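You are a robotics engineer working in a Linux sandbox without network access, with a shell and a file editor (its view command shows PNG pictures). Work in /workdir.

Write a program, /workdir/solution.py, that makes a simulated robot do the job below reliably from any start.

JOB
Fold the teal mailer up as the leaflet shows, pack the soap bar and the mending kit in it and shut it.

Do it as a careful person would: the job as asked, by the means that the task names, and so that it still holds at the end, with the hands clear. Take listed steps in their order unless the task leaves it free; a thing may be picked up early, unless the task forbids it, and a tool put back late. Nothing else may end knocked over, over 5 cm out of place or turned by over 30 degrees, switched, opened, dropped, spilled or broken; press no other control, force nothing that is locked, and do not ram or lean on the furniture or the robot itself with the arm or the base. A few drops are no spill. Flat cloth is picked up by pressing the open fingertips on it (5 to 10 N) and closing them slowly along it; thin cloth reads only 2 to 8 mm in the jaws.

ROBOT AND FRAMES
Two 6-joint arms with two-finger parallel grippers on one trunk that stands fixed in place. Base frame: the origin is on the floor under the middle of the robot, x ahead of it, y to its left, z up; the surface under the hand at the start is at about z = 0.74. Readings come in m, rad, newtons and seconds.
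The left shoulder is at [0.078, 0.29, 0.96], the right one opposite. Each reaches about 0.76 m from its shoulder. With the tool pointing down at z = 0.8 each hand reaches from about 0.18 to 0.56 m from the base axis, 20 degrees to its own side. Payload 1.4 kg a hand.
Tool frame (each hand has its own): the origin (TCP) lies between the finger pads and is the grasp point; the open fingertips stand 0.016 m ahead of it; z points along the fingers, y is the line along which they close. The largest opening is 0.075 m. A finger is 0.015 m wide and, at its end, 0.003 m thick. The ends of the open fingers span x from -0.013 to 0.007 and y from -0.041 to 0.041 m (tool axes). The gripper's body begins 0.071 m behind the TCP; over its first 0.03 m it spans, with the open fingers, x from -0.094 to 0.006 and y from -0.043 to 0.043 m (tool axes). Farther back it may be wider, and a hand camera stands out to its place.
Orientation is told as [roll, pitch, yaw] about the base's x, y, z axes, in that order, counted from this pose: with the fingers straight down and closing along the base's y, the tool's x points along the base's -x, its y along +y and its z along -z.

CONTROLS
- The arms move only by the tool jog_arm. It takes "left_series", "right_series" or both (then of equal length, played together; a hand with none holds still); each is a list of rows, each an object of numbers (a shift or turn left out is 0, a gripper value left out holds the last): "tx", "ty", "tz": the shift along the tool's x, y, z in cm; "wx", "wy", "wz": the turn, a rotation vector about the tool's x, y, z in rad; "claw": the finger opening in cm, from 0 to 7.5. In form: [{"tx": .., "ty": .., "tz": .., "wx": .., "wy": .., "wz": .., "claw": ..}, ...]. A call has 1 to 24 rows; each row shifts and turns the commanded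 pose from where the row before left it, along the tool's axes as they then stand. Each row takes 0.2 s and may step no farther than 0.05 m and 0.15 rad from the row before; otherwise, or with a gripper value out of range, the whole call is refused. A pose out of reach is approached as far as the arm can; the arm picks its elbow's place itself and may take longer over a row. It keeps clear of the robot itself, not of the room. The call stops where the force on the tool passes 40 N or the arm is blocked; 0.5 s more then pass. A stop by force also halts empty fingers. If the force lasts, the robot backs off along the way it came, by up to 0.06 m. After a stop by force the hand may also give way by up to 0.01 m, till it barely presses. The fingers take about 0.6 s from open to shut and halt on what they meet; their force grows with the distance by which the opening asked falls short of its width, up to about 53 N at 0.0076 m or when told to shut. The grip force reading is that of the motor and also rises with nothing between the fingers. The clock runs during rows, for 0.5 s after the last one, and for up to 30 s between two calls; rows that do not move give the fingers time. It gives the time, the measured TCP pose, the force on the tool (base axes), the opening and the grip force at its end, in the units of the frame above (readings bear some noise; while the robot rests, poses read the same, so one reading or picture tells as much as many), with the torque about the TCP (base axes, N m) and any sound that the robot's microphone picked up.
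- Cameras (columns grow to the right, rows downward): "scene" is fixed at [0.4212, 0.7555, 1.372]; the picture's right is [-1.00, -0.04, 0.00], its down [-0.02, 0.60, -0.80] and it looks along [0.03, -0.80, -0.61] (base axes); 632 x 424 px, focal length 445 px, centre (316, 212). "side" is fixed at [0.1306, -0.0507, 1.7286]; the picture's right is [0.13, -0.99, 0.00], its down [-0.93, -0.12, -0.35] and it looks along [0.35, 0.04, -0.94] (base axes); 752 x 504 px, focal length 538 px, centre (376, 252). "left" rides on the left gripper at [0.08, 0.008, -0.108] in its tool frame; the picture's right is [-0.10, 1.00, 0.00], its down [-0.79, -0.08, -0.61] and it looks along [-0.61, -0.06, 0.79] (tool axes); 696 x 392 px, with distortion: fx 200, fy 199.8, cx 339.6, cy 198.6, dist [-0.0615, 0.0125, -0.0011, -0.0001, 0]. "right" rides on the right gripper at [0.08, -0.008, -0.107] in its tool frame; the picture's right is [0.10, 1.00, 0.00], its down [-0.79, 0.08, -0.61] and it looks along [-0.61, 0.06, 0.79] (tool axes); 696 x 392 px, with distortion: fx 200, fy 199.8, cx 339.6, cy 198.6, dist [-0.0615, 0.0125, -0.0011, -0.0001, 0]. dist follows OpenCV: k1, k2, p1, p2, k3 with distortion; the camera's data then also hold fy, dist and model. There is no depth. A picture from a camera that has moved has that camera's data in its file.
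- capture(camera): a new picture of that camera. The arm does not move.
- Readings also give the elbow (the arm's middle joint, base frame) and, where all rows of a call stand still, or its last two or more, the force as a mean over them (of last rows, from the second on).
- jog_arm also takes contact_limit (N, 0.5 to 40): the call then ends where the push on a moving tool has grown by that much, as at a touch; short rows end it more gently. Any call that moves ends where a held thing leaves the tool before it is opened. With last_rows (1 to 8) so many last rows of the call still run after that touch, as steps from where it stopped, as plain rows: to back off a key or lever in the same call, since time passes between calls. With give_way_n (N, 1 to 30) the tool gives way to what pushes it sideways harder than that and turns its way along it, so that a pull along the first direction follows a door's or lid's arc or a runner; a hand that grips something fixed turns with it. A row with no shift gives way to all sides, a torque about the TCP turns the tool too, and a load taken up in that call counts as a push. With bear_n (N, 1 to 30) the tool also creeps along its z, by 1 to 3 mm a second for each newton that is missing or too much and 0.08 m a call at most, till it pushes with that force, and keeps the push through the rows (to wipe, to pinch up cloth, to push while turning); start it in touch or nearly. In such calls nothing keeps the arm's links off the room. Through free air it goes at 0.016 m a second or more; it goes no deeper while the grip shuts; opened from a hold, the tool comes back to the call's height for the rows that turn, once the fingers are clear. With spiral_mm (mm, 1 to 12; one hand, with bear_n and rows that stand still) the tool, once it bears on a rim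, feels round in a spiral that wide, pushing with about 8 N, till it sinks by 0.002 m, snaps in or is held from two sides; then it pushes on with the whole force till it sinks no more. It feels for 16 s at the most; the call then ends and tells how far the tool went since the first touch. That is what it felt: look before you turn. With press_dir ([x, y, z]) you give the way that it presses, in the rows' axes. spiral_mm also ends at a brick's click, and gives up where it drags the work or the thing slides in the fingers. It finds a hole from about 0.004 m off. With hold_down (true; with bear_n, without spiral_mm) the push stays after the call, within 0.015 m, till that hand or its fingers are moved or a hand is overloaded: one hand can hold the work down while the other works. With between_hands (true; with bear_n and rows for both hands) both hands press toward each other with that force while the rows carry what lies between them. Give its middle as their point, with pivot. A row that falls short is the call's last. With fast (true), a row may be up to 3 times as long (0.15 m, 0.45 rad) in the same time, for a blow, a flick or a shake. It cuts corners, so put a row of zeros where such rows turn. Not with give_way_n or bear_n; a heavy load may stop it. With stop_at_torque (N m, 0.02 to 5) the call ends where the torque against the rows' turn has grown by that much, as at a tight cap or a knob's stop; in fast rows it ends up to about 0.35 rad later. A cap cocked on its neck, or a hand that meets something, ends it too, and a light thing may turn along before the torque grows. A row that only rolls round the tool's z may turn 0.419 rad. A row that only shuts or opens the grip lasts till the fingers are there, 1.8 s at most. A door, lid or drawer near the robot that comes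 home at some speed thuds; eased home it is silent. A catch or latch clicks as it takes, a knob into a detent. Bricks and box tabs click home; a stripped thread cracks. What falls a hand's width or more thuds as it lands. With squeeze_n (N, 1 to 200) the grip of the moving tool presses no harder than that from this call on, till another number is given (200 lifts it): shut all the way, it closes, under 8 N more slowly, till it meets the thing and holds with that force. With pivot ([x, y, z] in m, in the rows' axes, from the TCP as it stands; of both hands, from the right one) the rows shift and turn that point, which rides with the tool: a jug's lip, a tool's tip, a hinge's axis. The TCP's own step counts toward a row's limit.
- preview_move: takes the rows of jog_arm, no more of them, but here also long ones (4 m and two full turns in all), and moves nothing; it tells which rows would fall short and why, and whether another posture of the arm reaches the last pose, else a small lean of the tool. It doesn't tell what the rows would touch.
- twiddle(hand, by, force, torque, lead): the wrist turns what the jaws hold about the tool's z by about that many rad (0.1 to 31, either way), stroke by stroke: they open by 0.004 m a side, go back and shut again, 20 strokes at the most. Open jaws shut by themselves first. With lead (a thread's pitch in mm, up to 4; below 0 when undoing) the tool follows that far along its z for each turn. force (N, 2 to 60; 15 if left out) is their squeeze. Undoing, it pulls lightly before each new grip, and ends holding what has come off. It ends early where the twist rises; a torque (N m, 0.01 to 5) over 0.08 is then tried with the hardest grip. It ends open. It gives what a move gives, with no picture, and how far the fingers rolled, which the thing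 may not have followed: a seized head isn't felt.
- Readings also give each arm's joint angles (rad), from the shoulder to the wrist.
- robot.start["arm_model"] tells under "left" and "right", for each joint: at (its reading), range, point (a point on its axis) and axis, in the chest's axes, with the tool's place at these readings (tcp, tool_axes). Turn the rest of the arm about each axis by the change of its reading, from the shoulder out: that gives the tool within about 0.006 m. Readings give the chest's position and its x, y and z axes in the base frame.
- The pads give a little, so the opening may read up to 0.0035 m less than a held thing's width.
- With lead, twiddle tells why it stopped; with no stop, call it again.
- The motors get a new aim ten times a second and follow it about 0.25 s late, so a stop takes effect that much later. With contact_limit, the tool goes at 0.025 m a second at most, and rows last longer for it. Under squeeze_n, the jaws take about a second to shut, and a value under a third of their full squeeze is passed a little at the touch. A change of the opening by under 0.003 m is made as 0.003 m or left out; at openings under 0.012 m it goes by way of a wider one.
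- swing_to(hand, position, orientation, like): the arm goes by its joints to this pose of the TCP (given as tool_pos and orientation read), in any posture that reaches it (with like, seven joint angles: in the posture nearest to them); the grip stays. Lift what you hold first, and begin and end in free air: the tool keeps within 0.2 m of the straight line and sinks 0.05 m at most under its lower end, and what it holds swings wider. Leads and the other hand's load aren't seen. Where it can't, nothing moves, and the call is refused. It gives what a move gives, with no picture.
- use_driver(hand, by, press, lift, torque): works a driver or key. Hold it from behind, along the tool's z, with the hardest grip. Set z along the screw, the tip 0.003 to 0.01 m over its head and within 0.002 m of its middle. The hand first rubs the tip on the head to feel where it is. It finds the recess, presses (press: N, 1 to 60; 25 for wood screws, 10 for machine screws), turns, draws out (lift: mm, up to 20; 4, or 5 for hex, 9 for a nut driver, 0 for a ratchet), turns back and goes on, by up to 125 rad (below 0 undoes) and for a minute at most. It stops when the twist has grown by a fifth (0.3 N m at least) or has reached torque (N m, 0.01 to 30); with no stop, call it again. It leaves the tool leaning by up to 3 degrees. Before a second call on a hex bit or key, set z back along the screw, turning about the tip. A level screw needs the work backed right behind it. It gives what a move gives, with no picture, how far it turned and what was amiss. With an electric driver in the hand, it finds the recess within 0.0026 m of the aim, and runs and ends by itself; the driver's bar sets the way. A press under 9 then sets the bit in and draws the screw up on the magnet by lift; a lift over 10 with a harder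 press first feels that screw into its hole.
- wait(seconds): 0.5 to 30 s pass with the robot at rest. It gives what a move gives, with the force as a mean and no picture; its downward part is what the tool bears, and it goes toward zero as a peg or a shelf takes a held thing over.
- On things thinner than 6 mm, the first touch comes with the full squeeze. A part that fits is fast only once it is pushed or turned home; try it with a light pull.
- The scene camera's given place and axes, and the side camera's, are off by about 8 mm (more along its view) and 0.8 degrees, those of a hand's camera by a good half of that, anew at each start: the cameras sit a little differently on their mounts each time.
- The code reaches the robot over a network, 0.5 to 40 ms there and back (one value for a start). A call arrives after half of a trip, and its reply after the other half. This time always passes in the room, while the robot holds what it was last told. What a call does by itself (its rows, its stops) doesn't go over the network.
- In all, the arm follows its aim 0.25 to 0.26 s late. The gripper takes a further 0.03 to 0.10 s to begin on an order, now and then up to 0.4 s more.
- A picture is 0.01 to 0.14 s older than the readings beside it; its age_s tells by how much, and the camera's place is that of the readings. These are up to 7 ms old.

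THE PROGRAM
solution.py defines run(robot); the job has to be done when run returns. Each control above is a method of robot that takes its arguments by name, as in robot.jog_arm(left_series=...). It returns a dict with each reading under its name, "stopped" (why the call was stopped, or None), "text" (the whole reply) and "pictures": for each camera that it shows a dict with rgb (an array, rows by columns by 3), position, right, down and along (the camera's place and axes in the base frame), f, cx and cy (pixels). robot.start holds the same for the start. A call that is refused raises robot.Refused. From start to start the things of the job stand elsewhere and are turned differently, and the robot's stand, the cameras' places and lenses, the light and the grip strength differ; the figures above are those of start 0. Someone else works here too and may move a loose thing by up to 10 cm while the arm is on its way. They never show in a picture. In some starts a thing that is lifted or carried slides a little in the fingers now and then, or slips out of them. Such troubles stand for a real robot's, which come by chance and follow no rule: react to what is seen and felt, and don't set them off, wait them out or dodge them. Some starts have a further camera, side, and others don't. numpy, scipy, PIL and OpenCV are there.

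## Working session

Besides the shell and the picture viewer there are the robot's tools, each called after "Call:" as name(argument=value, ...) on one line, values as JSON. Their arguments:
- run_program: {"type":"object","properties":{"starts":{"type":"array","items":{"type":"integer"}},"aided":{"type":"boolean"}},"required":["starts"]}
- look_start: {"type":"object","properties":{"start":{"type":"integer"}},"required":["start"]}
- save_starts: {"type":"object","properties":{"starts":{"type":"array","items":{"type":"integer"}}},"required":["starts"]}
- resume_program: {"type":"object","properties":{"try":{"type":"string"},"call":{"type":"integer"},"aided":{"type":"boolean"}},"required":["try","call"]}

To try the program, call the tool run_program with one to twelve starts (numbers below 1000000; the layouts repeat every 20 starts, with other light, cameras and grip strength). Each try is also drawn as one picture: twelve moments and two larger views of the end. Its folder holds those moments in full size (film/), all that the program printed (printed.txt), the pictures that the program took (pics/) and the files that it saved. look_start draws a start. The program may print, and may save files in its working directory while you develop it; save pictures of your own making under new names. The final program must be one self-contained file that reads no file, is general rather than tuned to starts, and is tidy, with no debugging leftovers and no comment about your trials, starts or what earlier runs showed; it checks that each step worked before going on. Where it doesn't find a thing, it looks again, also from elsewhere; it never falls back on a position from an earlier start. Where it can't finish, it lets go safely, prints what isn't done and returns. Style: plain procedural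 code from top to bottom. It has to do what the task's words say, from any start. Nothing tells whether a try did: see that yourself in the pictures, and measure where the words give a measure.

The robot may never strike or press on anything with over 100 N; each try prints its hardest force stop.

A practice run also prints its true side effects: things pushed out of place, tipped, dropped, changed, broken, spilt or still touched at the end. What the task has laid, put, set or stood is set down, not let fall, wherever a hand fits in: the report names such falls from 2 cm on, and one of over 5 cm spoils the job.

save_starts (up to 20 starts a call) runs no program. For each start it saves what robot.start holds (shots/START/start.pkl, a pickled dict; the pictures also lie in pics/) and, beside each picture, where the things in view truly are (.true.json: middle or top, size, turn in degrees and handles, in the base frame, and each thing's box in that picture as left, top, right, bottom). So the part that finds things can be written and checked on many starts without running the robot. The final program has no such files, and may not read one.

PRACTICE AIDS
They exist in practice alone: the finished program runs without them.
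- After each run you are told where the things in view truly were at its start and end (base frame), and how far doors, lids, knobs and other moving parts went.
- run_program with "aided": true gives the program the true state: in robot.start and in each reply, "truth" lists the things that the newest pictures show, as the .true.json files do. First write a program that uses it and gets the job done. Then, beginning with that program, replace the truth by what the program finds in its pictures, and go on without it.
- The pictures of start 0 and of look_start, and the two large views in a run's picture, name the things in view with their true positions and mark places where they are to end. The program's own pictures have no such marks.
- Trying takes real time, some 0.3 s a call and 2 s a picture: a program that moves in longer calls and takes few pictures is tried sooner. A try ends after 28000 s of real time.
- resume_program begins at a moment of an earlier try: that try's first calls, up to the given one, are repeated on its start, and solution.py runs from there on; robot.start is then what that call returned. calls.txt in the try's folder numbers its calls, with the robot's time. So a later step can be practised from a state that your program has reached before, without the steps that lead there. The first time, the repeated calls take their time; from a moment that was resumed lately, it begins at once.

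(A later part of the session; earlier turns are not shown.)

```bash
cd /workdir/dev; cat p/d_steps.py
```

```text
# ---------------------------------------------------------------- holding and sliding the mailer

WALL_X, LID_X = 435, 400  # how far ahead of the robot the mailer stands for its walls, and for its lid


def down(force):
    return vec(0, 0, -force)


def sideways(s, lean=25):
    """Jaws closing along u and the camera outward: the hand fits between front and back wall."""
    return leaning(s, lean, 90, -90)


def bear_down(s, point, axes, force, claw=0, tip=TIP):
    """Come down on a place from above and go on pressing it."""
    touch = pose(point, axes, claw, tip=tip)
    move({s: [shifted(touch, 0, 0, max(90 - point[2], 30)), shifted(touch, 0, 0, 11)]})
    move({s: [touch, pose(point, axes, claw, down(force), tip)]}, speed=40, turn=0.3)


def lift_off(s, height=90):
    move({s: [shifted(aim(s), 0, 0, 0), shifted(aim(s), 0, 0, height)]}, speed=80)


def beside(s):
    """Where a hand turns its body inward before it reaches into the box."""
    return pose((-25, s * 150, 125), sideways(s))


def hold_floor(s, u=5, v=40, lean=27):
    move({s: beside(s)})
    bear_down(s, (u, s * v, CARD), sideways(s, lean), 19)


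def release_floor(s):
    lift_off(s)
    move({s: beside(s)})


def curl(s):
    return fold(("top", s)) + fold(("inner", s))


def side_done(s):
    """Whether an outer wall stands, with its inner wall down inside it."""
    return fold(("outer", s)) > 84 and curl(s) > 140


def half_rolled(s):
    return not side_done(s) and (fold(("outer", s)) > 12 or curl(s) > 55)


def drag_contact(s, turn):
    """Where and how a hand bears on the mailer to slide it: point, axes, opening and tip."""
    if side_done(s):
        return vec(0, s * 83, 67), sideways(s, 20), 50, (-3, 0, 16)
    if half_rolled(s):
        return vec(0, s * 35, CARD), sideways(s, 25), 0, TIP
    if max(fold("back"), fold("front")) > 20:
        return vec(0, s * 118, CARD), sideways(s, 30), 0, TIP
    frame = rz(-S.belief[2] - turn / 2)
    wish = frame @ vec(0, s * 80, 0) + vec(400 - S.belief[0], -S.belief[1], 0) @ rz(S.belief[2]) * 0.4
    choices = np.clip(wish, (-35, -135, CARD), (35, 135, CARD)), np.clip(wish, (-90, -65, CARD), (190, 65, CARD))
    return min(choices, key=lambda p: np.linalg.norm(p - wish)), frame @ upright(s, 20, 10), 0, TIP


def drag(x, force=4.5):
    """Slide the mailer toward its place square before the robot, with both hands bearing on it."""
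    turn = np.clip(-S.belief[2], -50, 50)
    contacts = {s: drag_contact(s, turn) for s in SIDES}

    def along(s, share, height=0, push=0, pull=0):
        point, axes, claw, tip = contacts[s]
        way = from_base(vec(x, 0, TABLE_Z))
        here, there = (rz(turn * t) @ point + way * t for t in (share, share + 0.01))
        return pose(here + (0, 0, height), rz(turn * share) @ axes, claw, down(push) + pull * unit(there - here), tip)

    move({s: [along(s, 0, 125 - contacts[s][0][2]), along(s, 0, 30)] for s in SIDES})
    glance(*SIDES)
    move({s: [along(s, 0), along(s, 0, push=force)] for s in SIDES}, speed=40, turn=0.3)
    move({s: [along(s, t, 0, force, 0.55 * force) for t in np.linspace(0, 1, 6)] for s in SIDES}, speed=60, turn=0.3)
    ends = {s: along(s, 1, 0, force, 0.55 * force) for s in SIDES}
    behind = {s: (ends[s].place + ends[s].axes @ TIP - fingertips(s)) * (1, 1, 0) for s in SIDES}
    move({s: ends[s]._replace(place=ends[s].place + np.clip(behind[s], -15, 15)) for s in SIDES}, speed=40)
    move({s: [along(s, 1, push=2), along(s, 1), along(s, 1, 125 - contacts[s][0][2])] for s in SIDES}, speed=80)
    S.belief[:3] = x, 0, S.belief[2] + turn


def in_place(x, drags):
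    """Whether the mailer stands near enough to its place, after so many drags in a row."""
    leeway = 45 if any(map(half_rolled, SIDES)) else 22 if drags == 0 else 10 + 3 * drags
    return S.belief[0] > 358 and (abs(S.belief[:3] - (x, 0, 0)) < (leeway, leeway, leeway / 2.6)).all()


# ---------------------------------------------------------------- the front and back walls

def curl_flaps():
    """Bend the ends of both side flaps up a little, so that a finger gets under them."""
    def outer_finger(s, v, z, inward=0, downward=0):
        return pose((0, s * v, z), upright(s, 8, 5), 75, (0, -s * inward, -downward), (5, s * 37.5, 16))

    def arc(s, angle, force, radius=67):
        return outer_finger(s, 151.4 + radius * cosd(angle), radius * sind(angle), force * cosd(angle), force * sind(angle))

    move({s: [outer_finger(s, 229, 60), outer_finger(s, 229, 25)] for s in SIDES}, rest=1)
    glance(*SIDES)
    move({s: [outer_finger(s, 229, 0), outer_finger(s, 229, 0, 0, 4), outer_finger(s, 218, 0, 6, 3),
              outer_finger(s, 218, 0, 5, 2)] for s in SIDES}, speed=40, turn=0.3)
    move({s: [outer_finger(s, 217, 12, 5)] + [arc(s, a, 6) for a in (25, 40, 55, 66, 55, 40)]
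          + [arc(s, 28, 3), arc(s, 22, 0, 80), outer_finger(s, 232, 70)] for s in SIDES}, speed=60)
    expect({name: angle for s in SIDES for name, angle in ((("top", s), 14), (("inner", s), 4))})


def under_flap(s):
    """The height halfway between the table and the curled end of a side flap."""
    return np.clip(panel_corners(S.folds)[INDEX["inner", s]][2, 2] / 2 - 1, 5, 10)


def flap_grip():
    return pose((0, -196, 27), upright(RIGHT, 52, 8))


def lower_finger(v, z, claw):
    return pose((0, -v, z), upright(RIGHT, 52, 8), claw, tip=(0, -claw / 2, 16))


def pinch_flap():
    """Take the end of the right side flap by its faces."""
    move({RIGHT: [lower_finger(245, 70, 26), lower_finger(238, 25, 26)]}, rest=1)
    glance(RIGHT)
    z = under_flap(RIGHT)
    move({RIGHT: [lower_finger(230, z, 26), lower_finger(210, z, 26), lower_finger(200, 18, 26), flap_grip()]},
         speed=40, turn=0.3, rest=3)
    if opening(RIGHT) < 1:
        raise Trouble("the side flap is not in the fingers")


def tip_blank(u, angles, turn=0.35):
    """Tilt the blank, held by its flap, about the line across it at u."""
    move({RIGHT: [turned(flap_grip(), vec(u, 0, 0), ry(-angle)) for angle in angles]}, turn=turn)


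def release_flap():
    """Sink the lower finger clear of the flap before drawing it out, or it drags the blank along."""
    move({RIGHT: aim(RIGHT)._replace(opening=16)}, rest=2)
    move({RIGHT: [lower_finger(206, 15, 36), lower_finger(211, 10, 50)]}, speed=40)
    move({RIGHT: [lower_finger(228, 10, 50), lower_finger(258, 28, 50), pose((-10, -240, 95), upright(RIGHT, 45), 50)]})


def on_wall(end, angle, radius, v, axes, force=0, gap=4):
    """Shut fingers pushing the back (end +1) or front (-1) wall inward, where it stands at an angle."""
    up, inward = vec(end * cosd(angle), 0, sind(angle)), vec(-end * sind(angle), 0, cosd(angle))
    return pose(vec(end * 54, v, CARD / 2) + radius * up - gap * inward, axes, 0, force * inward)


def swung(share=1):
    """The turn of the left hand with which it reaches far enough ahead."""
    return rz(share * max(6, 8 - S.belief[2]))


def way_under_lid():
    return [pose((90, 250, 90), upright(LEFT, 30, 10))] + [
        pose((u, v, z), swung() @ upright(LEFT, tilt, pitch)) for u, v, z, tilt, pitch in (
            (165, 175, 45, 52, 8), (170, 140, 25, 55, 2), (170, 100, 25, 62, 2), (170, 55, 25, 66, 2), (170, 55, 45, 66, 2))]


def back_wall_arc(limit):
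    return [on_wall(1, angle, radius, v, swung(np.interp(angle, (35, 75), (1, 0))) @ upright(LEFT, tilt, pitch), force, gap)
            for angle, radius, v, tilt, pitch, force, gap in (
                (35, 115, 55, 66, 2, 1, 8), (50, 112, 55, 66, 0, 1.2, 8), (65, 108, 55, 66, 0, 1.5, 8),
                (75, 100, 50, 65, 0, 1.7, 8), (85, 70, 45, 65, 0, 2.2, 8), (100, 55, 45, 62, 0, 3, 8),
                (115, 55, 45, 60, 0, 3.5, 6), (135, 50, 45, 52, 0, 6, 4), (145, 50, 45, 42, -3, 11, 4),
                (154, 50, 45, 33, -7, 16, 4), (163, 50, 45, 26, -10, 21, 4), (168, 50, 45, 26, -10, 23, 4)) if angle <= limit]


def start_back_wall():
    """Tilt the blank by a side flap to get the left fingers under the lid, and bend the back wall up with them."""
    way = way_under_lid()
    move({LEFT: way[:2]})
    pinch_flap()
    tip_blank(-116, (8, 18))
    move({LEFT: way[2:]}, speed=80)
    tip_blank(-116, (10, 6))
    release_flap()
    move({RIGHT: pose((-25, -130, 120), upright(RIGHT, 15, 25), 75)})
    bear_down(RIGHT, (-15, -15, CARD), upright(RIGHT, 0, 25), 18, 75)  # two fingertips keep the blank from turning
    arc = back_wall_arc(100)
    move({LEFT: arc}, speed=50, turn=0.35, rest=1)
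    move({LEFT: [shifted(p, 0, 0, 0) for p in arc[::-1]]}, speed=60)
    move({LEFT: way[::-1]})
    lift_off(RIGHT, 100)
    expect({"back": 45, "lid": 0, ("wing", LEFT): 20})


def raise_back_wall():
    """Fold the back wall far over, as it springs halfway back."""
    hold, axes = (-22, -15, CARD), leaning(RIGHT, 40, 0, -90)
    move({LEFT: way_under_lid()[0], RIGHT: pose((-25, -150, 110), leaning(RIGHT, 30, 30, -45))})
    bear_down(RIGHT, hold, axes, 20)
    glance(LEFT)
    move({LEFT: way_under_lid()[1:]}, speed=100)
    ease = [on_wall(1, a, 50, 45, upright(LEFT, np.interp(a, (120, 160), (58, 28)), np.interp(a, (135, 160), (0, -10))),
                    max(a - 90, 0) / 7) for a in range(160, 55, -10)]
    for path, speed in ((back_wall_arc(168), 50), (ease, 25)):
        move({LEFT: path, RIGHT: [pose(hold, axes, 0, (np.clip(-0.7 * p.wrench[0], 0, 3), 0, -20)) for p in path]},
             speed=speed, turn=0.35, rest=1)
    move({LEFT: [pose((100, 120, 50), upright(LEFT, 58)), pose((100, 190, 70), upright(LEFT, 50, 5)),
                 pose((20, 220, 120), upright(LEFT, 35, 8))]})
    lift_off(RIGHT, 70)
    move({RIGHT: pose((-35, -150, 120), leaning(RIGHT, 30, 30, -45))})
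    expect({"back": 82, "lid": -21, ("back ear", LEFT): -34, ("back ear", RIGHT): -34, ("wing", LEFT): 15})


def start_front_wall():
    """Hold the front wall down and tilt the rest up about its crease, so that its edge stays off the table."""
    move({LEFT: pose((-70, 110, 100), leaning(LEFT, 22, 30, -60))})
    bear_down(LEFT, (-78, 35, CARD), leaning(LEFT, 25, 20, -90), 14)
    pinch_flap()
    tip_blank(-54, (12, 24, 36, 44, 52))
    tip_blank(-54, (40, 30, 22), turn=0.25)
    lift_off(LEFT, 50)
    tip_blank(-54, (12, 2))
    release_flap()
    move({LEFT: pose((-70, 120, 110), leaning(LEFT, 22, 30, -60))})
    expect({"front": 21})


def raise_front_wall():
    def on_front(angle, force=0):
        return on_wall(-1, angle, 52, np.interp(angle, (100, 140), (35, 48)),
                       leaning(LEFT, np.interp(angle, (145, 160), (42, 36)), np.interp(angle, (100, 140), (25, 40)), -90), force, 4.5)

    hold_floor(RIGHT, 16, 48, 35)
    axes = leaning(LEFT, 38, 25, -90)
    move({LEFT: [pose((-90, 120, 110), leaning(LEFT, 30, 30, -60)), pose((-135, 40, 80), axes), pose((-138, 30, 35), axes)]}, rest=1)
    glance(LEFT)
    move({LEFT: [pose((-127, 27, 7), axes), on_front(15)]}, speed=80)
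    move({LEFT: [on_front(angle, force) for angle, force in ((35, 1.9), (55, 2.5), (75, 3.2), (90, 3.7), (105, 4.2), (120, 4.7),
                                                             (132, 5), (145, 10), (154, 15), (163, 20), (168, 22))]},
         speed=60, turn=0.3, rest=1)
    move({LEFT: [on_front(a, max(a - 90, 0) / 7) for a in range(160, 55, -10)]}, speed=25)
    move({LEFT: [pose((-110, 60, 90), leaning(LEFT, 30, 25, -90)), pose((-80, 150, 120), leaning(LEFT, 25, 40, -45))]})
    release_floor(RIGHT)
    expect({"front": 87, ("front ear", LEFT): -40, ("front ear", RIGHT): -40})


# ---------------------------------------------------------------- the ears and the sides

WALL = {1: "back", -1: "front"}


def moment(angle, length):
    """About what a crease of this length takes to bend, in N mm."""
    return 0.032 * length * min(angle, 0.35 * angle + 7.8)


def turn_ear(s, end):
    """Sweep one ear in, nearly flat against its wall, so that it springs back to square."""
    axes, height, radius = (leaning(s, 55, 40, 30), 13, 40) if end > 0 else (upright(s, 55, 5), 19, 36)
    wall = fold(WALL[end])
    up, inward, outward = vec(end * cosd(wall), 0, sind(wall)), vec(-end * sind(wall), 0, cosd(wall)), vec(0, s, 0)

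    def on_ear(angle, effort=1.0):
        along, ahead = cosd(angle) * outward + sind(angle) * inward, cosd(angle) * inward - sind(angle) * outward
        return pose(vec(end * 54, s * 85, CARD / 2) + height * up + radius * along - 8 * ahead, axes, 0,
                    effort * moment(angle, 56) / radius * ahead)

    move({s: [pose((end * 112, s * 160, 75), axes), pose((end * 112, s * 118, height), axes)]})
    last = [on_ear(160, 1.5), on_ear(166, 1.8)] if end > 0 else []
    move({s: [on_ear(-30, 0)] + [on_ear(a) for a in (0, 25, 50, 75, 100, 120, 135, 150)] + last}, speed=60, turn=0.3, rest=1)
    move({s: [on_ear(a, max(a - 80, 0) / 70) for a in range(150, 50, -15)]}, speed=30)
    move({s: shifted(on_ear(50, 0), 0, s * 45, 55)})
    expect({(WALL[end] + " ear", s): 87, WALL[end]: wall - 5})


def open_ears(s):
    return [end for end in WALL if fold((WALL[end] + " ear", s)) < 75 and not half_rolled(s)]


def turn_ears(s):
    hold_floor(-s)
    move({s: pose((-10, s * 200, 95), upright(s, 45, 5))}, rest=1)
    glance(s)
    for end in open_ears(s):
        turn_ear(s, end)
    release_floor(-s)


def pull_wall(s, end):
    """Take an ear by its faces and turn its wall upright with it: the ear of a leaning wall blocks the side."""
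    def on_ear(turn, claw):
        grip = pose((end * 29, s * 86, 42), upright(s, 0, 22), claw)
        return turned(grip, vec(end * 54, 0, CARD / 2), ry(-end * turn))

    turn = 96 - fold(WALL[end])
    move({s: [shifted(on_ear(0, 40), 0, 0, 50), on_ear(0, 40)]}, speed=100)
    move({s: on_ear(0, 0)}, rest=3)
    if opening(s) < 1:
        raise Trouble("the ear is not in the fingers")
    move({s: on_ear(turn, 0)}, turn=0.25, rest=1)
    move({s: on_ear(turn - 6, 0)}, turn=0.25)
    move({s: on_ear(turn - 6, 30)}, rest=2)
    move({s: shifted(aim(s), 0, 0, 55)})
    expect({WALL[end]: 87})


def pull_walls(s):
    hold_floor(-s)
    move({s: pose((-10, s * 160, 110), upright(s, 25, 15), 40)}, rest=1)
    glance(s)
    for end in WALL:
        pull_wall(s, end)
    move({s: pose((-25, s * 160, 125), upright(s, 15, 15), 40)})
    release_floor(-s)


def walls_upright(s):
    return min(fold("front"), fold("back")) > 83 or half_rolled(s) or side_done(s)


def on_flap(s, outer, curled, tilt, claw, radius, inward, downward, pitch=22):
    """The inner fingertip on the side flap. With no claw given, the other one is beside the outer wall."""
    v, z = vec(88, CARD / 2) + sum(length * vec(cosd(angle), sind(angle)) for length, angle in (
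        (63.4, outer), (6.6, outer + curled / 2), (radius, outer + curled), (CARD / 2, outer + curled - 90)))
    claw = min((90.5 - v) / cosd(tilt), 75) if claw is None else claw
    return pose((-8, s * v, z), upright(s, tilt, pitch), claw, (0, -s * inward, -downward), (0, -s * claw / 2, 16))


def on_outer_wall(s, angle, radius, tilt, claw, inward=0, downward=0, gap=2, u=-6):
< truncated lines 331-338 >
...from however they lie."""
    outer, curled = fold(("outer", s)), curl(s)
    if curled > 55:
        outer = max(outer, 22)
        move({s: [shifted(on_outer_wall(s, outer, 48, 52, 75), 0, s * 45, 30), on_outer_wall(s, outer, 48, 52, 75, gap=9)]}, speed=80)
        move({s: [on_outer_wall(s, a, 48, 52, 75, max(a - outer, 0) / 15) for a in np.linspace(outer, 90, 5)]}, speed=50)
        move({s: [on_outer_wall(s, 90, 44, 28, 68, 3), on_outer_wall(s, 90, 34, 14, 56, 2, 2),
                  on_flap(s, 90, 120, 10, None, 50, 2, 3), on_flap(s, 90, 140, 8, None, 52, 2, 3)]}, speed=40, turn=0.4)
        return
    lifting = [(15, 25, 55, 0, 51, 0, -1, 8), (40, 25, 55, 0, 50, 1, -1, 10), (65, 30, 55, 40, 49, 1.5, 0, 14), (90, 40, 55, 65, 48, 2, 0, 18)]
    if outer > 12:
        lifting = [(outer - 15, curled, 55, 0, 48, 0, 0, 10)] + [(o, max(c, curled), *rest) for o, c, *rest in lifting if o > outer]
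        move({s: [shifted(on_flap(s, *lifting[0]), 0, s * 35, 25)]}, speed=80)
    else:
        move({s: [pose((-8, s * v, under_flap(s) + 1), upright(s, 55, 8)) for v in (232, 208)]}, speed=40, turn=0.3)
    move({s: [on_flap(s, *step) for step in lifting]}, speed=50, turn=0.4)
    move({s: [on_flap(s, *step) for step in ((92, 65, 50, None, 48, 2, 1), (92, 90, 38, None, 49, 2.5, 2),
                                             (90, 115, 27, None, 50, 3, 3), (90, 140, 16, None, 52, 3, 4))]}, speed=50, turn=0.4)


def astride(s, claw, downward=0, tilt=2, height=12):
    """The fingers on either side of a standing side."""
    return on_outer_wall(s, 90, height, tilt, claw, 0, downward, u=-2)


def latch_side(s):
    """Pinch inner and outer wall together, and let go while leaning outward, so that the tabs find their slots."""
    def on_inner(claw, outward=0, downward=0):
        return pose((-6, s * 80, 16), upright(s, 0, 22), claw, (0, s * outward, -downward), (0, -s * max(claw, 9) / 2, 16))

    move({s: [astride(s, 26, 1, 4), astride(s, 20, 1), astride(s, 15)]}, speed=20, turn=0.3, rest=1)
    move({s: on_inner(0)}, rest=3)
    move({s: on_inner(0, 9, 5)}, rest=1)
    move({s: [on_inner(15, 9, 5), on_inner(18, 8, 7)]}, rest=2)
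    move({s: on_inner(18, 3, 3)}, rest=1)
    move({s: [on_inner(18), astride(s, 30)]}, rest=2)
    move({s: shifted(aim(s), 0, 0, 90)})


def press_wall_top(s):
    """Press on a standing side, harder each time, till both its tabs have clicked."""
    top = pose((0, s * 84, 67), sideways(s, 25), 50, tip=(-3, 0, 16))
    move({s: [shifted(top, -10, s * 25, 45), shifted(top, 0, 0, 12)]})
    for force in (7, 12, 17):
        move({s: [top, top._replace(wrench=np.r_[down(force), 0, 0, 0])]}, speed=40, rest=1)
        if S.clicks >= 2:
            break
    lift_off(s, 45)


def lock_side(s):
    """Raise an outer wall, roll its inner wall down over the ears and seat the tabs."""
    hold_floor(-s)
    lying = not (half_rolled(s) or side_done(s))
    move({s: [pose((-10, s * 210, 95), upright(s, 50, 8)), pose((-8, s * 230, 85), upright(s, 55, 8)),
              pose((-8, s * 238, 30 if lying else 85), upright(s, 55, 8))]}, rest=1)
    glance(s)
    if side_done(s):
        move({s: [shifted(astride(s, 55, height=h), 0, s * 10, 0) for h in (100, 20)]}, speed=80)
    else:
        raise_side(s)
        move({s: on_flap(s, 90, 157, 8, None, 50, 1.5, 3)}, speed=20, turn=0.3)
    latch_side(s)
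    expect({**dict(zip((("outer", s), ("top", s), ("inner", s)), LOCKED)), "front": 87, "back": 87})
    move({s: pose((-15, s * 160, 125), sideways(s), 50)}, rest=1)
    glance(s)
    if side_done(s):
        press_wall_top(s)
    if S.clicks >= 2:
        S.locked, S.clicks = S.locked | {s}, 0
    move({s: beside(s)._replace(opening=50)})
    release_floor(-s)


# ---------------------------------------------------------------- the soap and the kit

HAND_HULL = vec((102, -22, -103), (102, 22, -103), (102, -22, -135), (102, 22, -135),
                (-94, -43, -71), (-94, 43, -71), (-94, -43, -101), (-94, 43, -101))
PITCH = 22  # pitched so far toward the robot, the hand stays clear of the open lid


def find_item(name):
    """An item's x, y and yaw in the base frame, roughly."""
    def best(views, *others):
        return min([spot_item(view, name) for view in views] + list(others), key=lambda found: found[0])

    error, place = best(S.views)
    if error > 0.07:
        error, place = best([take(camera) for camera in S.fixed_cameras], (error, place))
    for x, y in ((330, 300), (430, 380), (400, 200)):
        if error < 0.15:
            break
        move({s: square_to_robot(x, s * y, 190, upright(s, 5, 10)) for s in SIDES}, rest=1)
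        error, place = best([take(s) for s in SIDES])
        move({s: ready(s) for s in SIDES})
    if error > 0.15:
        raise Trouble(f"the {name} is not to be seen")
    S.items[name] = place
    return place


def over_item(s, grip, height, claw=75):
    """The hand over an item's middle, its jaws across the item. A grip is x, y, yaw and pitch."""
    return square_to_robot(*grip[:2], height, rz(grip[2]) @ upright(s, 0, grip[3]), claw)


def choose_grip(s, place):
    """The way to face an item that keeps the hand off the robot and strains the arm least."""
    def strain(grip):
        low = over_item(s, grip, 5)
        hull = to_base(HAND_HULL @ low.axes.T + low.place)
        joints, miss = joints_for(s, *over_item(s, grip, 60)[:2], S.arms[s].aim)
        return 20 * ((hull[:, 0] < 170) & (hull[:, 2] < 890)).any() + miss + abs(joints[5]) + (PITCH - grip[3]) / 10

    return min((vec(*place[:2], (place[2] + turn + 180) % 360 - 180, pitch) for turn in (0, 180) for pitch in (PITCH, 0, -15)), key=strain)


def holding(s, name):
    return abs(opening(s) - ITEMS[name][1]) < 5


def carry(s, name, path, speed=120, rest=0):
    move({s: path}, speed=speed, rest=rest)
    if not holding(s, name):
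        raise Trouble(f"the {name} is not in the fingers")


def pick_up(name):
    """Hover over an item till a look confirms its place, then take it. Gives the hand and its grip."""
    place = find_item(name)
    s = LEFT if from_base(vec(*place[:2], 0))[1] > 0 else RIGHT
    for height in (110, 60, 60, 60, 60, 60):
        grip = choose_grip(s, place)
        move({s: over_item(s, grip, height)}, rest=1)
        error, place = spot_item(take(s), name)
        if error > 0.15:
            raise Trouble(f"the {name} is no longer where it was")
        settled = height < 100 and error < 0.06 and np.linalg.norm(place[:2] - grip[:2]) < 8
        grip[:3] = *place[:2], grip[2] + (place[2] - grip[2] + 90) % 180 - 90
        if settled:
            break
    else:
        raise Trouble(f"the {name} does not lie as it can be taken")
    move({s: [over_item(s, grip, 35), over_item(s, grip, 5)]}, speed=60)
    S.held = s, name, grip
    move({s: over_item(s, grip, 5, 0)}, rest=3, squeeze_n=30)
    carry(s, name, over_item(s, grip, 20, 0), 60)
    return s, grip


def put_down(s, name, goal):
    move({s: [goal, goal._replace(wrench=np.r_[down(2), 0, 0, 0])]}, speed=40)
    move({s: goal._replace(opening=ITEMS[name][1] + 8)}, rest=2, squeeze_n=200)
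    S.held = None
    move({s: shifted(aim(s), 0, 0, 30)}, speed=80)


def parking(place):
    """Where an item lies out of the way: x, y and yaw."""
    return vec(np.clip(place[0], 390, 480), np.sign(place[1]) * np.clip(abs(place[1]), 345, 400), 0)


def park(s, name, grip, height=20):
    spot = np.r_[parking(vec(grip[0], s * abs(grip[1]))), grip[3]]
    carry(s, name, [over_item(s, grip + t * (spot - grip), height, 0) for t in (0.33, 0.67, 1)] + [over_item(s, spot, 20, 0)], 100)
    put_down(s, name, over_item(s, spot, 5, 0))
    move({s: over_item(s, spot, 110)})
    S.items[name] = spot[:3]


def in_the_way(name):
    """Whether an item lies where the blank and the hands need room, and can be moved aside."""
    if name not in S.items:
        return True
    place, (length, width, _) = S.items[name], ITEMS[name]
    blank = to_base(np.vstack([panel_points(S.folds), *panel_corners(S.folds)]))
    return (abs(place[1]) - abs(length * sind(place[2]) / 2) - abs(width * cosd(place[2]) / 2) < 285
            and np.linalg.norm(blank[:, :2] - parking(place)[:2], axis=1).min() > 60)


def make_room(name):
    find_item(name)
    if in_the_way(name):
        s, grip = pick_up(name)
        park(s, name, grip)


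def pack(name):
    """Set an item down on its own half of the mailer's floor."""
    seen = [view.side for view in S.views if shows_in_box(view, name)]
    if seen:
        S.packed[name] = -next(iter(S.packed.values()), seen[0])
        return
    s, grip = pick_up(name)
    if grip[3] != PITCH:
        return park(s, name, grip)
    half = -s if s in S.packed.values() else s
    goal = pose((4, half * 32, CARD + 4), upright(s, 0, PITCH))
    stop = vec(S.belief[0] - 25, S.belief[1] + s * 200, S.belief[2], PITCH)
    carry(s, name, [over_item(s, grip + t * (stop - grip), 20, 0) for t in (0.33, 0.67, 1)])
    carry(s, name, [over_item(s, stop, 95, 0), shifted(goal, -29, 0, 88)], rest=1)
    glance(-s)
    tips = fingertips(s)
    error, place = spot_item(take(s), name, tips[2] - 5)
    if error < 0.1:
        goal = shifted(goal, np.clip(tips[0] - from_base(vec(*place[:2], 0))[0], -25, 12), 0, 0)
    carry(s, name, [shifted(goal, 0, 0, 78), shifted(goal, 0, 0, 30)], 80)
    if fingertips(s)[2] > 50:
        raise Trouble(f"the {name} does not go into the box")
    put_down(s, name, goal)
    move({s: shifted(aim(s), -20, 0, 70)}, rest=1)
    if shows_in_box(take(s), name):
        S.packed[name] = half
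    move({s: shifted(aim(s), -10, s * 120, 30)})


# ---------------------------------------------------------------- the lid

LID_HINGE = vec(54, 0, 64.5)


def lid_axes(angle):
    """The directions along a panel that leans forward by an angle, and out of its inner face."""
    return vec(-sind(angle), 0, cosd(angle)), vec(-cosd(angle), 0, -sind(angle))


def lid_lean():
    return fold("back") + fold("lid") - 90


def hold_item(s):
    axes = leaning(s, 25, 45, -90)
    move({s: pose((-30, s * 130, 125), axes)})
    bear_down(s, (-12, s * 30, 22), axes, 18)


def release_item(s):
    lift_off(s, 80)
    move({s: pose((-30, s * 140, 130), leaning(s, 25, 45, -70))})


def fold_wing(s):
    """Sweep a wing in and pinch it flat on the lid, so that it springs back to square."""
    def on_wing(angle, lid, claw=0, effort=1.3, radius=42, gap=3, hand=None):
        (up, inward), outward = lid_axes(lid), vec(0, s, 0)
        along, ahead = cosd(angle) * outward + sind(angle) * inward, cosd(angle) * inward - sind(angle) * outward
        return pose(LID_HINGE + 57 * up + 77 * outward + radius * along - gap * ahead,
                    ry(-(lid if hand is None else hand)) @ sideways(s, 70), claw,
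                    effort * moment(max(angle, 0), 95) / radius * ahead, (0, -s * claw / 2, 16))

    hold_item(-s)
    glance(s)
    behind = on_wing(-20, min(lid_lean(), -10), effort=0, hand=-5)
    move({s: [shifted(behind, -60, s * 70, 10), shifted(behind, 0, s * 45, 0), behind]})
    move({s: [on_wing(angle, lid, claw, 1.6 if angle < 100 else 1.2) for angle, lid, claw in (
        (10, -8, 0), (25, 2, 0), (45, 8, 20), (70, 7, 50), (90, 3, 60), (105, -3, 58), (120, -10, 50), (135, -14, 42))]},
        speed=50, turn=0.3)
    flat = on_wing(172, -14, 6, 0, 35, 0)
    move({s: flat._replace(opening=30)}, speed=30)
    move({s: flat._replace(opening=0)}, rest=3)
    move({s: [on_wing(145, -14, 42, 0.4), on_wing(130, -14, 52, 0.4), on_wing(110, -14, 60, 0.2), on_wing(85, -14, 60, 0)]}, speed=30)
    move({s: [shifted(aim(s), 0, s * 70, 10), pose((-20, s * 185, 140), upright(s, 25, 15))]})
    release_item(-s)
    expect({("wing", s): 92, "lid": -8})


def fold_tuck():
    """Take the tuck flap by its side edge and twist it forward."""
    def on_tuck(lid, tuck, claw=0, force=0, back=0):
        axes = ry(-lid - tuck) @ sideways(RIGHT, 55)
        point = LID_HINGE + 105 * lid_axes(lid)[0] + 28 * lid_axes(lid + tuck)[0] + (0, -40, 0)
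        return pose(point - back * axes[:, 2], axes, claw, (force, 0, 0))

    hold_item(LEFT)
    glance(RIGHT)
    lid, tuck = lid_lean(), fold("tuck")
    move({RIGHT: [shifted(on_tuck(lid, tuck, 50, back=75), -30, -40, 0), on_tuck(lid, tuck, 50, back=60), on_tuck(lid, tuck, 50)]})
    move({RIGHT: on_tuck(lid, tuck)}, rest=3)
    if opening(RIGHT) < 1:
        raise Trouble("the tuck flap is not in the fingers")
    move({RIGHT: [on_tuck(-8, a, force=1 + a / 40) for a in (20, 45, 70, 86) if a > tuck]}, turn=0.4, rest=2)
    move({RIGHT: [on_tuck(-5, 70, force=1), on_tuck(0, 45)]}, turn=0.4)
    move({RIGHT: on_tuck(0, 45, 30)}, rest=2)
    move({RIGHT: [on_tuck(0, 45, 30, back=70), pose((-20, -170, 200), leaning(RIGHT, 35, 60, -45), 30)]})
    release_item(LEFT)
    expect({"tuck": 38, "lid": 0})


def shut_lid():
    """With one finger on the lid and one on the tuck flap, steer the flap in behind the front wall."""
    def at_corner(lid, tuck, pitch=25, effort=1):
        (up, inward), (along, under) = lid_axes(lid), lid_axes(lid + tuck)
        point = LID_HINGE + 105 * up + 38 * along - 2.5 * under
        claw = np.clip((LID_HINGE - 2.5 * inward - point) @ inward / (vec(cosd(pitch), 0, sind(pitch)) @ inward), 40, 48)
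        on_tuck = 4.5 * min(max(tuck - 30, 0), 0.35 * tuck + 7.8) / 38
        on_lid = max(0, 7 * min(lid, 0.35 * lid + 7.8) - on_tuck * (38 + 105 * cosd(tuck))) / 72
        return pose(point + (0, -18, 0), ry(-pitch) @ sideways(RIGHT, 20), claw,
                    effort * (on_tuck * under * (1 if lid > 40 else 0.4) + on_lid * inward), (0, claw / 2, 16))

    def on_lid(lid, force, radius=72, claw=75):
        up, inward = lid_axes(lid)
        return pose(LID_HINGE + radius * up - 2.5 * inward + (0, -18, 0), ry(-25) @ sideways(RIGHT, 20), claw,
                    force * inward, (0, -claw / 2, 16))

    move({LEFT: pose((-20, 140, 130), leaning(LEFT, 30, 90, 45), 50)})
    bear_down(LEFT, (-8, 84, 69), leaning(LEFT, 35, 90, 90), 15, 50, (6, 0, 16))
    glance(RIGHT)
    behind = at_corner(min(lid_lean() - 8, -10), 30, 12, 0)
    move({RIGHT: [shifted(behind, -110, -130, 20), shifted(behind, -60, 0, 50), shifted(behind, 0, 0, 40), behind]})
    move({RIGHT: [at_corner(*step) for step in ((0, 33, 12), (10, 36, 15), (20, 38, 20), (35, 42), (45, 48), (50, 55))]}, speed=50)
    move({RIGHT: [at_corner(*step) for step in ((52, 63), (52, 70), (53, 85), (54, 100), (54, 110), (54, 117))]}, speed=30, rest=1)
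    move({RIGHT: [at_corner(60, 113), at_corner(65, 106)]}, speed=30, rest=1)
    move({RIGHT: [on_lid(67, 3, 68, 60), on_lid(70, 3.5, 70), on_lid(76, 4), on_lid(82, 4), on_lid(90, 5)]}, speed=30, rest=2)
    move({RIGHT: [on_lid(90, 0), shifted(on_lid(90, 0), 0, 0, 50)]}, speed=30)
    move({RIGHT: shifted(aim(RIGHT), 0, -110, 15)})
    lift_off(LEFT, 55)
    move({LEFT: pose((-20, 150, 135), leaning(LEFT, 30, 90, 45), 50)})
    expect({"lid": 91, "tuck": 88})
```

```bash
cd /workdir/dev; cat p/e_job.py; cat wrap.py; cat lg.sh sum.sh stub.py
```

```text
# ---------------------------------------------------------------- the job

def back_off():
    """Set down what is carried, open the hands and draw them out along their fingers, then up and aside."""
    if S.held and holding(*S.held[:2]):
        s, name, grip = S.held
        here = vec(*to_base(fingertips(s))[:2], S.belief[2], grip[3])
        with suppress(Trouble):
            carry(s, name, over_item(s, here, 95, 0), 60)
            park(s, name, here, 95)
    S.held = None
    for s in SIDES:
        with suppress(Trouble):
            move({s: shifted(aim(s), 0, 0, 0)}, squeeze_n=200)
            if opening(s) > 1:
                move({s: aim(s)._replace(opening=min(opening(s) + 18, 75))}, rest=2)
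    for s in sorted(SIDES, key=lambda s: -fingertips(s)[2]):
        with suppress(Trouble):
            for _ in range(5):
                if fingertips(s)[2] < 105 and abs(fingertips(s)[1]) < 165:
                    move({s: shifted(aim(s), *(-28 * aim(s).axes[:, 2]))}, speed=80)
        with suppress(Trouble):
            move({s: shifted(aim(s), 0, 0, max(125 - fingertips(s)[2], 0))})
            move({s: shifted(aim(s), 0, s * max(170 - s * fingertips(s)[1], 0), 0)})


def recover():
    """Get clear of the mailer and measure it anew, from higher up if need be."""
    for height in (135, 175, 215):
        back_off()
        with suppress(Trouble):
            return survey(10, True, height) if S.flat_x else None
    raise Trouble("the mailer is not to be seen")


def ears_begun():
    return any(fold((wall + " ear", s)) > 45 for wall in WALL.values() for s in SIDES)


def front_begun():
    return fold("front") > 13


def wing_done(s):
    return fold(("wing", s)) > 84 or lid_lean() > 25


def list_steps():
    """What is to be done, in order: its name, how, how it is told to be done, and at which x the mailer stands."""
    steps = [("finding the blank", calibrate, lambda: S.flat_x, None)]
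    for name in ITEMS:
        steps.append((f"making room by the {name}", partial(make_room, name), lambda name=name: len(S.locked) == 2 or not in_the_way(name), None))
    steps += [("curling the side flaps", curl_flaps, lambda: front_begun() or min(map(curl, SIDES)) > 9, S.flat_x),
              ("starting the back wall", start_back_wall, lambda: front_begun() or fold("back") > 32, S.flat_x),
              ("raising the back wall", raise_back_wall, lambda: front_begun() or fold("back") > 68, S.flat_x),
              ("starting the front wall", start_front_wall, front_begun, WALL_X),
              ("raising the front wall", raise_front_wall, lambda: ears_begun() or fold("front") > 72, WALL_X)]
    for s, side in HAND.items():
        steps += [(f"turning the {side} ears in", partial(turn_ears, s), lambda s=s: not open_ears(s), WALL_X),
                  (f"pulling the walls up by the {side} ears", partial(pull_walls, s), partial(walls_upright, s), WALL_X),
                  (f"locking the {side} side", partial(lock_side, s), lambda s=s: s in S.locked, WALL_X)]
    for name in ITEMS:
        steps.append((f"packing the {name}", partial(pack, name), lambda name=name: name in S.packed, LID_X))
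    for s, side in HAND.items():
        steps.append((f"folding the {side} wing", partial(fold_wing, s), partial(wing_done, s), LID_X))
    return steps + [("folding the tuck flap", fold_tuck, lambda: fold("tuck") > 25 or lid_lean() > 25, LID_X),
                    ("shutting the lid", shut_lid, lambda: lid_lean() > 84, LID_X)]


def steps_left():
    return [(what, action, x) for what, action, done, x in list_steps() if not done()]


def attempt(what, action, slack=4):
    try:
        action()
        survey(slack)
    except Trouble as why:
        print(f"Trouble with {what}: {why}.")
        recover()


def run(robot):
    begin(robot)
    tries, drags = Counter(), 0
    try:
        while steps_left():
            what, action, x = steps_left()[0]
            if tries[what] == 5 or drags == 9:
                raise Trouble(f"{what} does not succeed")
            if x and not in_place(x, drags):
                drags += 1
                attempt("sliding the mailer", partial(drag, x), 10)
            else:
                tries[what], drags = tries[what] + 1, 0
                attempt(what, action)
        print("The mailer is folded, packed and shut.")
    except Trouble as why:
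        back_off()
        print(f"Stopped: {why}. Not done: {', '.join(what for what, _, _ in steps_left())}.")
"""development wrapper: logs estimates against the truth, saves views and states"""
import sys, os, pickle, time, inspect, copy, traceback, numpy as np, cv2
import main as M
from main import *
np.set_printoptions(suppress=True,precision=1,linewidth=220)
D=SimpleNamespace(n=0,truth={},seen=set(),k=0,snaps=set(),verbose=True,t0=time.time())
def log(*a):
    with open('log.txt','a') as f: print(*a,file=f)
SHORT={'front':'F','back':'B','lid':'lid','tuck':'tuck'}; TRUE={'front':'front wall','back':'back wall','lid':'lid','tuck':'tuck flap'}
for s,w in((1,'left'),(-1,'right')):
    for k,a,b in(('outer','o','outer wall'),('top','t','wall top'),('inner','i','inner wall'),('front ear','fe','front ear'),('back ear','be','back ear'),('wing','w','lid wing')):
        SHORT[k,s]=w[0].upper()+a; TRUE[k,s]=w+' '+b
def where(n=1):
    f=sys._getframe(); out=[]
    while f and len(out)<n:
        c=f.f_code
        if c.co_filename.endswith('main.py') and c.co_name not in('move','play','call','<lambda>','take','<genexpr>','accept','fit_views'): out.append(f'{c.co_name}:{f.f_lineno}')
        f=f.f_back
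    return '<'.join(out)
c=lambda v:','.join(str(int(round(x))) for x in v)
def true_folds(): return {k:D.truth[t]['now'] for k,t in TRUE.items() if t in D.seen and 'now' in D.truth[t]}
def true_pose():
    t=D.truth.get('teal mailer')
    if t and 'teal mailer' in D.seen: return c([*from_base(vec(*t['centre'])*1000),(t['yaw']+90-S.belief[2]+180)%360-180])+(f" t{t['tilt']}" if t['tilt'] else '')
    return ''
call0,move0,fit0,accept0,attempt0,spot0=M.call,M.move,M.fit_views,M.accept,M.attempt,M.spot_item
def call(control,**k):
    D.n+=1; r=call0(control,**k); D.seen=set()
    for t in r.get('truth') or []:
        n=t['name'].replace('teal mailer ',''); D.truth[n]=t; D.seen.add(n)
    extra=[l[:130] for l in r['text'].split('\n') if l.startswith(('heard','stopped')) or 'short' in l]
    if extra: log(f'#{D.n} !',where(),*extra)
    return r
def felt(s):
    arm=S.arms[s]; q=read_joints(s); p,a,J=forward(s,q); J=(J[:3]+np.cross(J[3:].T,a@TIP).T)/1000; w=1/(FRICTION_LAG*STIFFNESS)
    return rz(-S.belief[2])@np.linalg.lstsq((J*w).T,(arm.sent-arm.lag-q)*STIFFNESS*w,rcond=None)[0]
def move(paths,**k):
    move0(paths,**k); o=f'#{D.n} {where()}'
    for s in paths:
        p=fingertips(s); a=aim(s); o+=f" {HAND[s][0].upper()}{c(p)} e{c(p-a.place-a.axes@TIP)} F{c(felt(s))}"+(f' o{opening(s):.1f}' if 0.3<opening(s)<74 else '')
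    tf=true_folds(); ch={k:v for k,v in tf.items() if abs(v-D.last.get(k,0))>=2}; D.last.update(ch)
    log(o,'|',' '.join(f'{SHORT[k]}={v:.0f}' for k,v in ch.items()),'|',true_pose())
    if where().split(':')[0] in D.snaps: snap()
D.last={}
def snap(cam='scene'):
    p=M.call('capture',camera=cam)['pictures'][cam]; v=make_view(p); q=project(v,v.given,to_base(vec(30,0,50))); im=p['rgb']
    x=int(np.clip(q[0]-170,0,im.shape[1]-340)); y=int(np.clip(q[1]-130,0,im.shape[0]-240)); cv2.imwrite(f'snap_{D.n:03d}.png',im[y:y+240,x:x+340,::-1])
def state(): return copy.deepcopy({k:(v if k!='reply' else {a:b for a,b in v.items() if a!='pictures'}) for k,v in vars(S).items() if k not in('robot','views')})
def slim(v): return SimpleNamespace(side=v.side,rgb=v.rgb,f=v.f,centre=v.centre,given=v.given,joints=v.joints)
def fit_views(views,start,slack,loose,*a,**k):
    t=time.time(); st=state(); f=fit0(views,start,slack,loose,*a,**k); D.k+=1; tf=true_folds(); old=S.belief; S.belief=f.belief; tp=true_pose(); S.belief=old
    pickle.dump(dict(views=[slim(v) for v in views],state=st,start=start,slack=slack,loose=set(loose),truth={k:D.truth[k] for k in D.seen},tf=tf,folds=f.folds,belief=f.belief,where=where(2)),open(f'look_{D.n:03d}_{D.k:02d}.pkl','wb'))
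    show=[k for k in SHORT if k in loose or (k in tf and abs(tf[k]-f.folds[INDEX[k]])>4) or abs(f.folds[INDEX[k]]-S.folds[INDEX[k]])>5]
    log(f'#{D.n} LOOK {where(2)} {f.found.sum()}/{f.expected.sum()} at {c(f.belief[:3])} d{c(f.belief[:3]-start[:3])} err {tp} |',' '.join(f"{SHORT[k]}={f.folds[INDEX[k]]:.0f}"+(f'({tf[k]:.0f})' if k in tf else '') for k in show),f'{time.time()-t:.1f}s' if time.time()-t>2 else '')
    return f
def spot_item(view,name,*a,**k):
    e,p=spot0(view,name,*a,**k); t=D.truth.get(name); D.k+=1
    if view.side and 'survey' not in where(3): pickle.dump(dict(views=[slim(view)],state=state(),name=name,truth=t),open(f'item_{D.n:03d}_{D.k:02d}.pkl','wb'))
    if ('pick_up' in where() or 'pack' in where()) and p is not None: log(f'#{D.n} ITEM {name} {e:.3f} {c(p)}',('err '+c([p[0]-t['centre'][0]*1000,p[1]-t['centre'][1]*1000,(p[2]-t['yaw']+90)%180-90])) if t else '')
    return e,p
def mark(what):
    log(f'== {what} call {D.n} t={S.reply["time"]:.0f} real={time.time()-D.t0:.0f} clicks={S.clicks}'); pickle.dump((state(),D.n,D.last,what),open(f'state_{D.n}.pkl','wb'))
review0=M.review
def review(f):
    t=time.time(); old=f.folds.copy(); review0(f); tf=true_folds()
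    log(f'#{D.n} REVIEW {f.found.sum()}/{f.expected.sum()} |',' '.join(f"{SHORT[k]}={f.folds[INDEX[k]]:.0f}"+(f'({tf[k]:.0f})' if k in tf else '') for k in SHORT if abs(old[INDEX[k]]-f.folds[INDEX[k]])>4 or abs(tf.get(k,f.folds[INDEX[k]])-f.folds[INDEX[k]])>6),f'{time.time()-t:.1f}s')
M.review=review
def attempt(what,*a,**k):
    if D.stop and D.stop in what: raise SystemExit
    mark(what); return attempt0(what,*a,**k)
def pr(*a): log('PRINT',*a); print(*a)
M.call,M.move,M.fit_views,M.attempt,M.spot_item,M.print=call,move,fit_views,attempt,spot_item,pr
def dev(robot,resume=None,stop=None,snaps=(),patch=None):
    """resume: state file glob under runs/"""
    D.stop=stop; D.snaps=set(snaps); D.n=0; D.k=0; D.last={}; D.t0=time.time()
    try:
        if resume:
            import glob
            f=glob.glob('/workdir/runs/'+resume)[0]; d=pickle.load(open(f,'rb'))
            st,D.n,D.last=d[:3] if isinstance(d,tuple) else (d['state'],int(os.path.basename(f).split('_')[1]),{})
            def begin(robot):
                vars(S).update(dict(items={},held=None,locked=set())); vars(S).update(st); S.robot=robot; S.views=[]
                if patch: patch()
            M.begin=begin
        M.run(robot); mark('end')
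    except SystemExit: mark(stop)
    except Exception: log(traceback.format_exc()); raise
def exp(robot,resume,fn,snaps=()):
    """load a state and run fn instead of the job"""
    run0=M.run
    def r(robot):
        M.begin(robot)
        try: fn()
        except Trouble as w: log('TROUBLE',w)
    M.run=r
    try: dev(robot,resume,snaps=snaps)
    finally: M.run=run0
def pic(cam,tag=''):
    p=M.call('capture',camera=cam)['pictures'][cam]; cv2.imwrite(f'pic_{D.n:03d}{tag}.png',p['rgb'][:,:,::-1])
#!/bin/bash
# lg.sh RUN FROM TO [exclude]
cd /workdir/runs; awk -v a=$2 -v b=$3 '/^#/{n=substr($1,2)+0} /^==/{for(i=1;i<=NF;i++)if($i=="call")n=$(i+1)+0.5} n>a&&n<=b' $1/log.txt | grep -v "lift_off\|release_floor\|hold_floor\|survey:[0-9]* L\|back_off${4:+\\|$4}" | sed 's/<attempt:[0-9]*//; s/ |  | / | /; s/ real=.*//' | cut -c1-175
#!/bin/bash
cd /workdir/runs; date; for d in $1*; do echo -n "-- $d: "; grep "^==\|PRINT\|heard\|force on" $d/log.txt | sed 's/ t=.*//; s/the //g; s/== //; s/ call//; s/Trouble with [^:]*/!/; s/PRINT //; s/#\([0-9]*\) ! .*heard:/\1/; s/#\([0-9]*\) ! \([a-z_]*\).*force on.*/\1 FORCE \2/' | cut -c1-60 | sed 's/finding blank 0//; s/sliding mailer/slide/; s/ wall / /; s/starting/start/;s/raising/raise/;s/turning //;s/ in / /;s/pulling walls up by/pull/;s/locking/lock/;s/making room by/room/;s/curling side flaps/curl/;s/folding //;s/packing/pack/;s/mending //;s/ bar//;s/ side//' | tr '\n' ';'; echo; done
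import sys; sys.path.insert(0,'/workdir/dev')
from wrap import dev
def run(robot): dev(robot)
```

```bash
cd /workdir/dev; sed -n 328,340p p/d_steps.py; cat p/c_track.py; ./lg.sh 095_start4 313 335
```

```text
def on_outer_wall(s, angle, radius, tilt, claw, inward=0, downward=0, gap=2, u=-6):
    """The outer fingertip on the outer wall."""
    point = vec(u, s * (88 + radius * cosd(angle) + gap * sind(angle)), CARD / 2 + radius * sind(angle) - gap * cosd(angle))
    force = inward * vec(0, -s * sind(angle), cosd(angle)) + down(downward)
    return pose(point, upright(s, tilt, 22), claw, force, (0, s * claw / 2, 16))


def raise_side(s):
    """Stand an outer wall up and bend its flap down inside, from however they lie."""
    outer, curled = fold(("outer", s)), curl(s)
    if curled > 55:
# ---------------------------------------------------------------- keeping track

def begin(robot):
    S.robot, S.reply, S.clicks = robot, robot.start, 0
    S.arms = {s: read_arm(robot.start, s) for s in SIDES}
    S.belief, S.doubt = np.zeros(37), np.diag(np.r_[0, 0, 0, ARM_DOUBT, ARM_DOUBT] ** 2)
    S.folds, S.loose = np.zeros(len(PANELS)), set()
    S.fixed_cameras = [name for name in robot.start["pictures"] if name not in HAND.values()]
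    S.flat_x, S.items, S.packed, S.held, S.locked, S.views = None, {}, {}, None, set(), []
    for s, arm in S.arms.items():
        arm.aim = arm.sent = read_joints(s)
        arm.opening, arm.wrench, arm.lag, arm.adrift = 75, np.zeros(6), np.zeros(6), True
        place, axes = read_tool(s, robot.start)
        camera = make_view(robot.start["pictures"][HAND[s]], s).given
        arm.mount = (camera[0] - place) @ axes, axes.T @ camera[1]


def expect(angles):
    """Note the angles that creases should have now. The next look measures them afresh."""
    for name, angle in angles.items():
        S.folds[INDEX[name]] = angle
        S.loose.add(name)


def agreement(fit):
    return fit.found.sum() / max(fit.expected.sum(), 60)


def accept(fit):
    S.belief, S.doubt, S.folds, S.loose = fit.belief, fit.doubt, fit.folds, set()
    S.locked = set(filter(side_done, S.locked))
    for s in filter(side_done, SIDES):  # teal on teal: the pictures tell little of what a standing side holds
        S.folds[side_creases(s) + [INDEX["front ear", s], INDEX["back ear", s]]] = *LOCKED, 90, 90
        if s not in S.locked:
            S.loose.add(("outer", s))  # it may spring open at any time


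def review(fit):
    """Measure every crease afresh that is still free to move."""
    held = [k for s in S.locked for k in side_creases(s) + [INDEX["front ear", s], INDEX["back ear", s]]]
    rescan(fit, [k for k in range(1, len(PANELS)) if k not in held])


def locate(views, centre, reach, *fits):
    """Search for the mailer, and let the hands' views confirm it."""
    fixed, fits = [take(name) for name in S.fixed_cameras], list(fits)
    for chosen in (fixed, fixed + views, views):
        fits.append(fit_views(views, np.r_[search_mailer(chosen, centre, reach), S.belief[3:]], 14, S.loose))
        if agreement(fits[-1]) > 0.7:
            return fits[-1]
    fits = sorted(fits, key=agreement)[-2:]
    if S.folds.any():
        for fit in fits:
            review(fit)
    best = max(fits, key=agreement)
    if agreement(best) < 0.45:
        raise Trouble("the mailer is not to be seen")
    return best


def survey(slack=4, thorough=False, height=135):
    """Draw both hands back to where they see the whole mailer, and measure it."""
    move({s: ready(s, height) for s in SIDES}, rest=1)
    for s in SIDES:
        if S.arms[s].adrift:
            realign(s)
    S.views = [take(s) for s in SIDES]
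    fit = fit_views(S.views, S.belief, slack, S.loose)
    if agreement(fit) < 0.65:
        fit = locate(S.views, S.belief[:3], (130, 130, 35), fit)
    if thorough and S.folds.any():
        review(fit)
    accept(fit)
    for name in ITEMS.keys() - S.packed.keys():
        error, place = min((spot_item(view, name) for view in S.views), key=lambda found: found[0])
        if error < 0.07:
            S.items[name] = place


def glance(*sides, slack=1.5):
    """Measure the mailer from where these hands are, just before they touch it."""
    fit = fit_views([take(s) for s in sides], S.belief, slack, S.loose)
    if agreement(fit) > 0.45:
        accept(fit)
    elif fit.expected.sum() > 120:
        raise Trouble("the mailer is not as it was")


def square_to_robot(x, y, z, axes, claw=75):
    """A pose given by the base frame's x, y and axes and the height over the table."""
    return pose(from_base(vec(x, y, TABLE_Z + z)), rz(-S.belief[2]) @ axes, claw)


def ready(s, height=135):
    x, y = np.clip(S.belief[:2], (340, -100), (440, 100))
    return square_to_robot(x - 35, y + s * 170, height, upright(s, 20, 10))


def find_mailer():
    """Find the flat blank; where the hands' cameras do not show it, look from elsewhere."""
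    for y in (None, 0, 80, -80):
        if y is not None:
            move({s: square_to_robot(330, y + s * 170, 200, upright(s, 15, 20)) for s in SIDES}, rest=1)
        with suppress(Trouble):
            return accept(locate([take(s) for s in SIDES], (390, 0, 0), (210, 290, 180)))
    raise Trouble("the mailer is not to be seen")


def calibrate():
    """Learn how arms and cameras differ from their readings, by viewing the blank from many sides."""
    find_mailer()
    x, y = np.clip(S.belief[:2], (350, -60), (410, 60))
    pairs = []
    for ahead, aside, tilt, spin in ((-40, 190, -10, 20), (40, 150, 20, -70), (-10, 125, 30, 0), (20, 170, 0, 50)):
        move({s: square_to_robot(x + ahead, y + s * aside, 95, upright(s, tilt) @ rz(-s * spin)) for s in SIDES}, rest=2)
        pairs.append([take(s) for s in SIDES])
    for s, views in zip(SIDES, zip(*pairs)):
        mount_camera(s, views)
    S.doubt = np.diag(np.r_[10, 10, 3, ARM_DOUBT, ARM_DOUBT] ** 2)
    for views in pairs:
        fit = fit_views(views, S.belief, 0.5, ())
        if agreement(fit) < 0.6:
            raise Trouble("the views of the blank do not agree")
        accept(fit)
    S.flat_x = np.clip(S.belief[0] - 20, 372, 392)

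== folding the left wing call 313 t=559
#314 hold_item:1414 R-31,-130,124 e-1,0,-1 F0,0,0 | 6,-7,1,-1
#315 bear_down:862 R-13,-31,30 e-1,-1,-3 F-1,0,1 | 6,-7,1,-1
#316 bear_down:863 R-17,-35,17 e-5,-5,-5 F0,0,-18 | 6,-7,1,-1
#317 LOOK glance:800<fold_wing:1433 128/158 at 404,0,-1 d0,0,0 err 6,-6,1,-1 |  
#318 fold_wing:1435 L88,117,110 e-1,2,-3 F-1,0,0 | 6,-5,1,-1
#320 fold_wing:1436 L71,47,127 e14,-3,4 F0,-1,-1 o42.2 | lid=-15 Lw=25 | 9,-8,1,-3
#321 fold_wing:1440 L70,44,123 e4,1,3 F-1,0,0 o30.3 | 9,-8,1,-3
#322 fold_wing:1441 L71,43,124 e5,1,4 F0,0,0 o2.4 | Lw=8 | 9,-8,1,-3
#323 fold_wing:1442 L56,83,122 e0,0,-1 F0,0,0 o60.2 | Lw=20 | 9,-8,1,-3
#324 fold_wing:1443 L-21,186,139 e-1,1,-1 F0,0,0 | 9,-8,1,-3
#326 release_item:1420 R-30,-140,129 e0,0,-1 F0,0,1 | 9,-8,1,-3
#329 LOOK survey:786 350/449 at 406,-2,-3 d2,-2,-2 err 7,-6,1,-1 | lid=-14 Lw=21(20) 
== folding the left wing call 329 t=596
#330 hold_item:1414 R-29,-131,124 e1,-1,-1 F0,0,1 | 7,-6,1,-1
#331 bear_down:862 R-13,-30,31 e-1,0,-2 F-1,0,1 | 7,-6,1,-1
#332 bear_down:863 R-16,-35,18 e-4,-5,-4 F0,0,-18 | 7,-6,1,-1
#333 LOOK glance:800<fold_wing:1433 130/165 at 406,-3,-3 d0,-1,0 err 7,-5,1,-1 |  
#334 fold_wing:1435 L85,117,113 e0,2,-2 F0,0,0 | 7,-5,1,-1
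```

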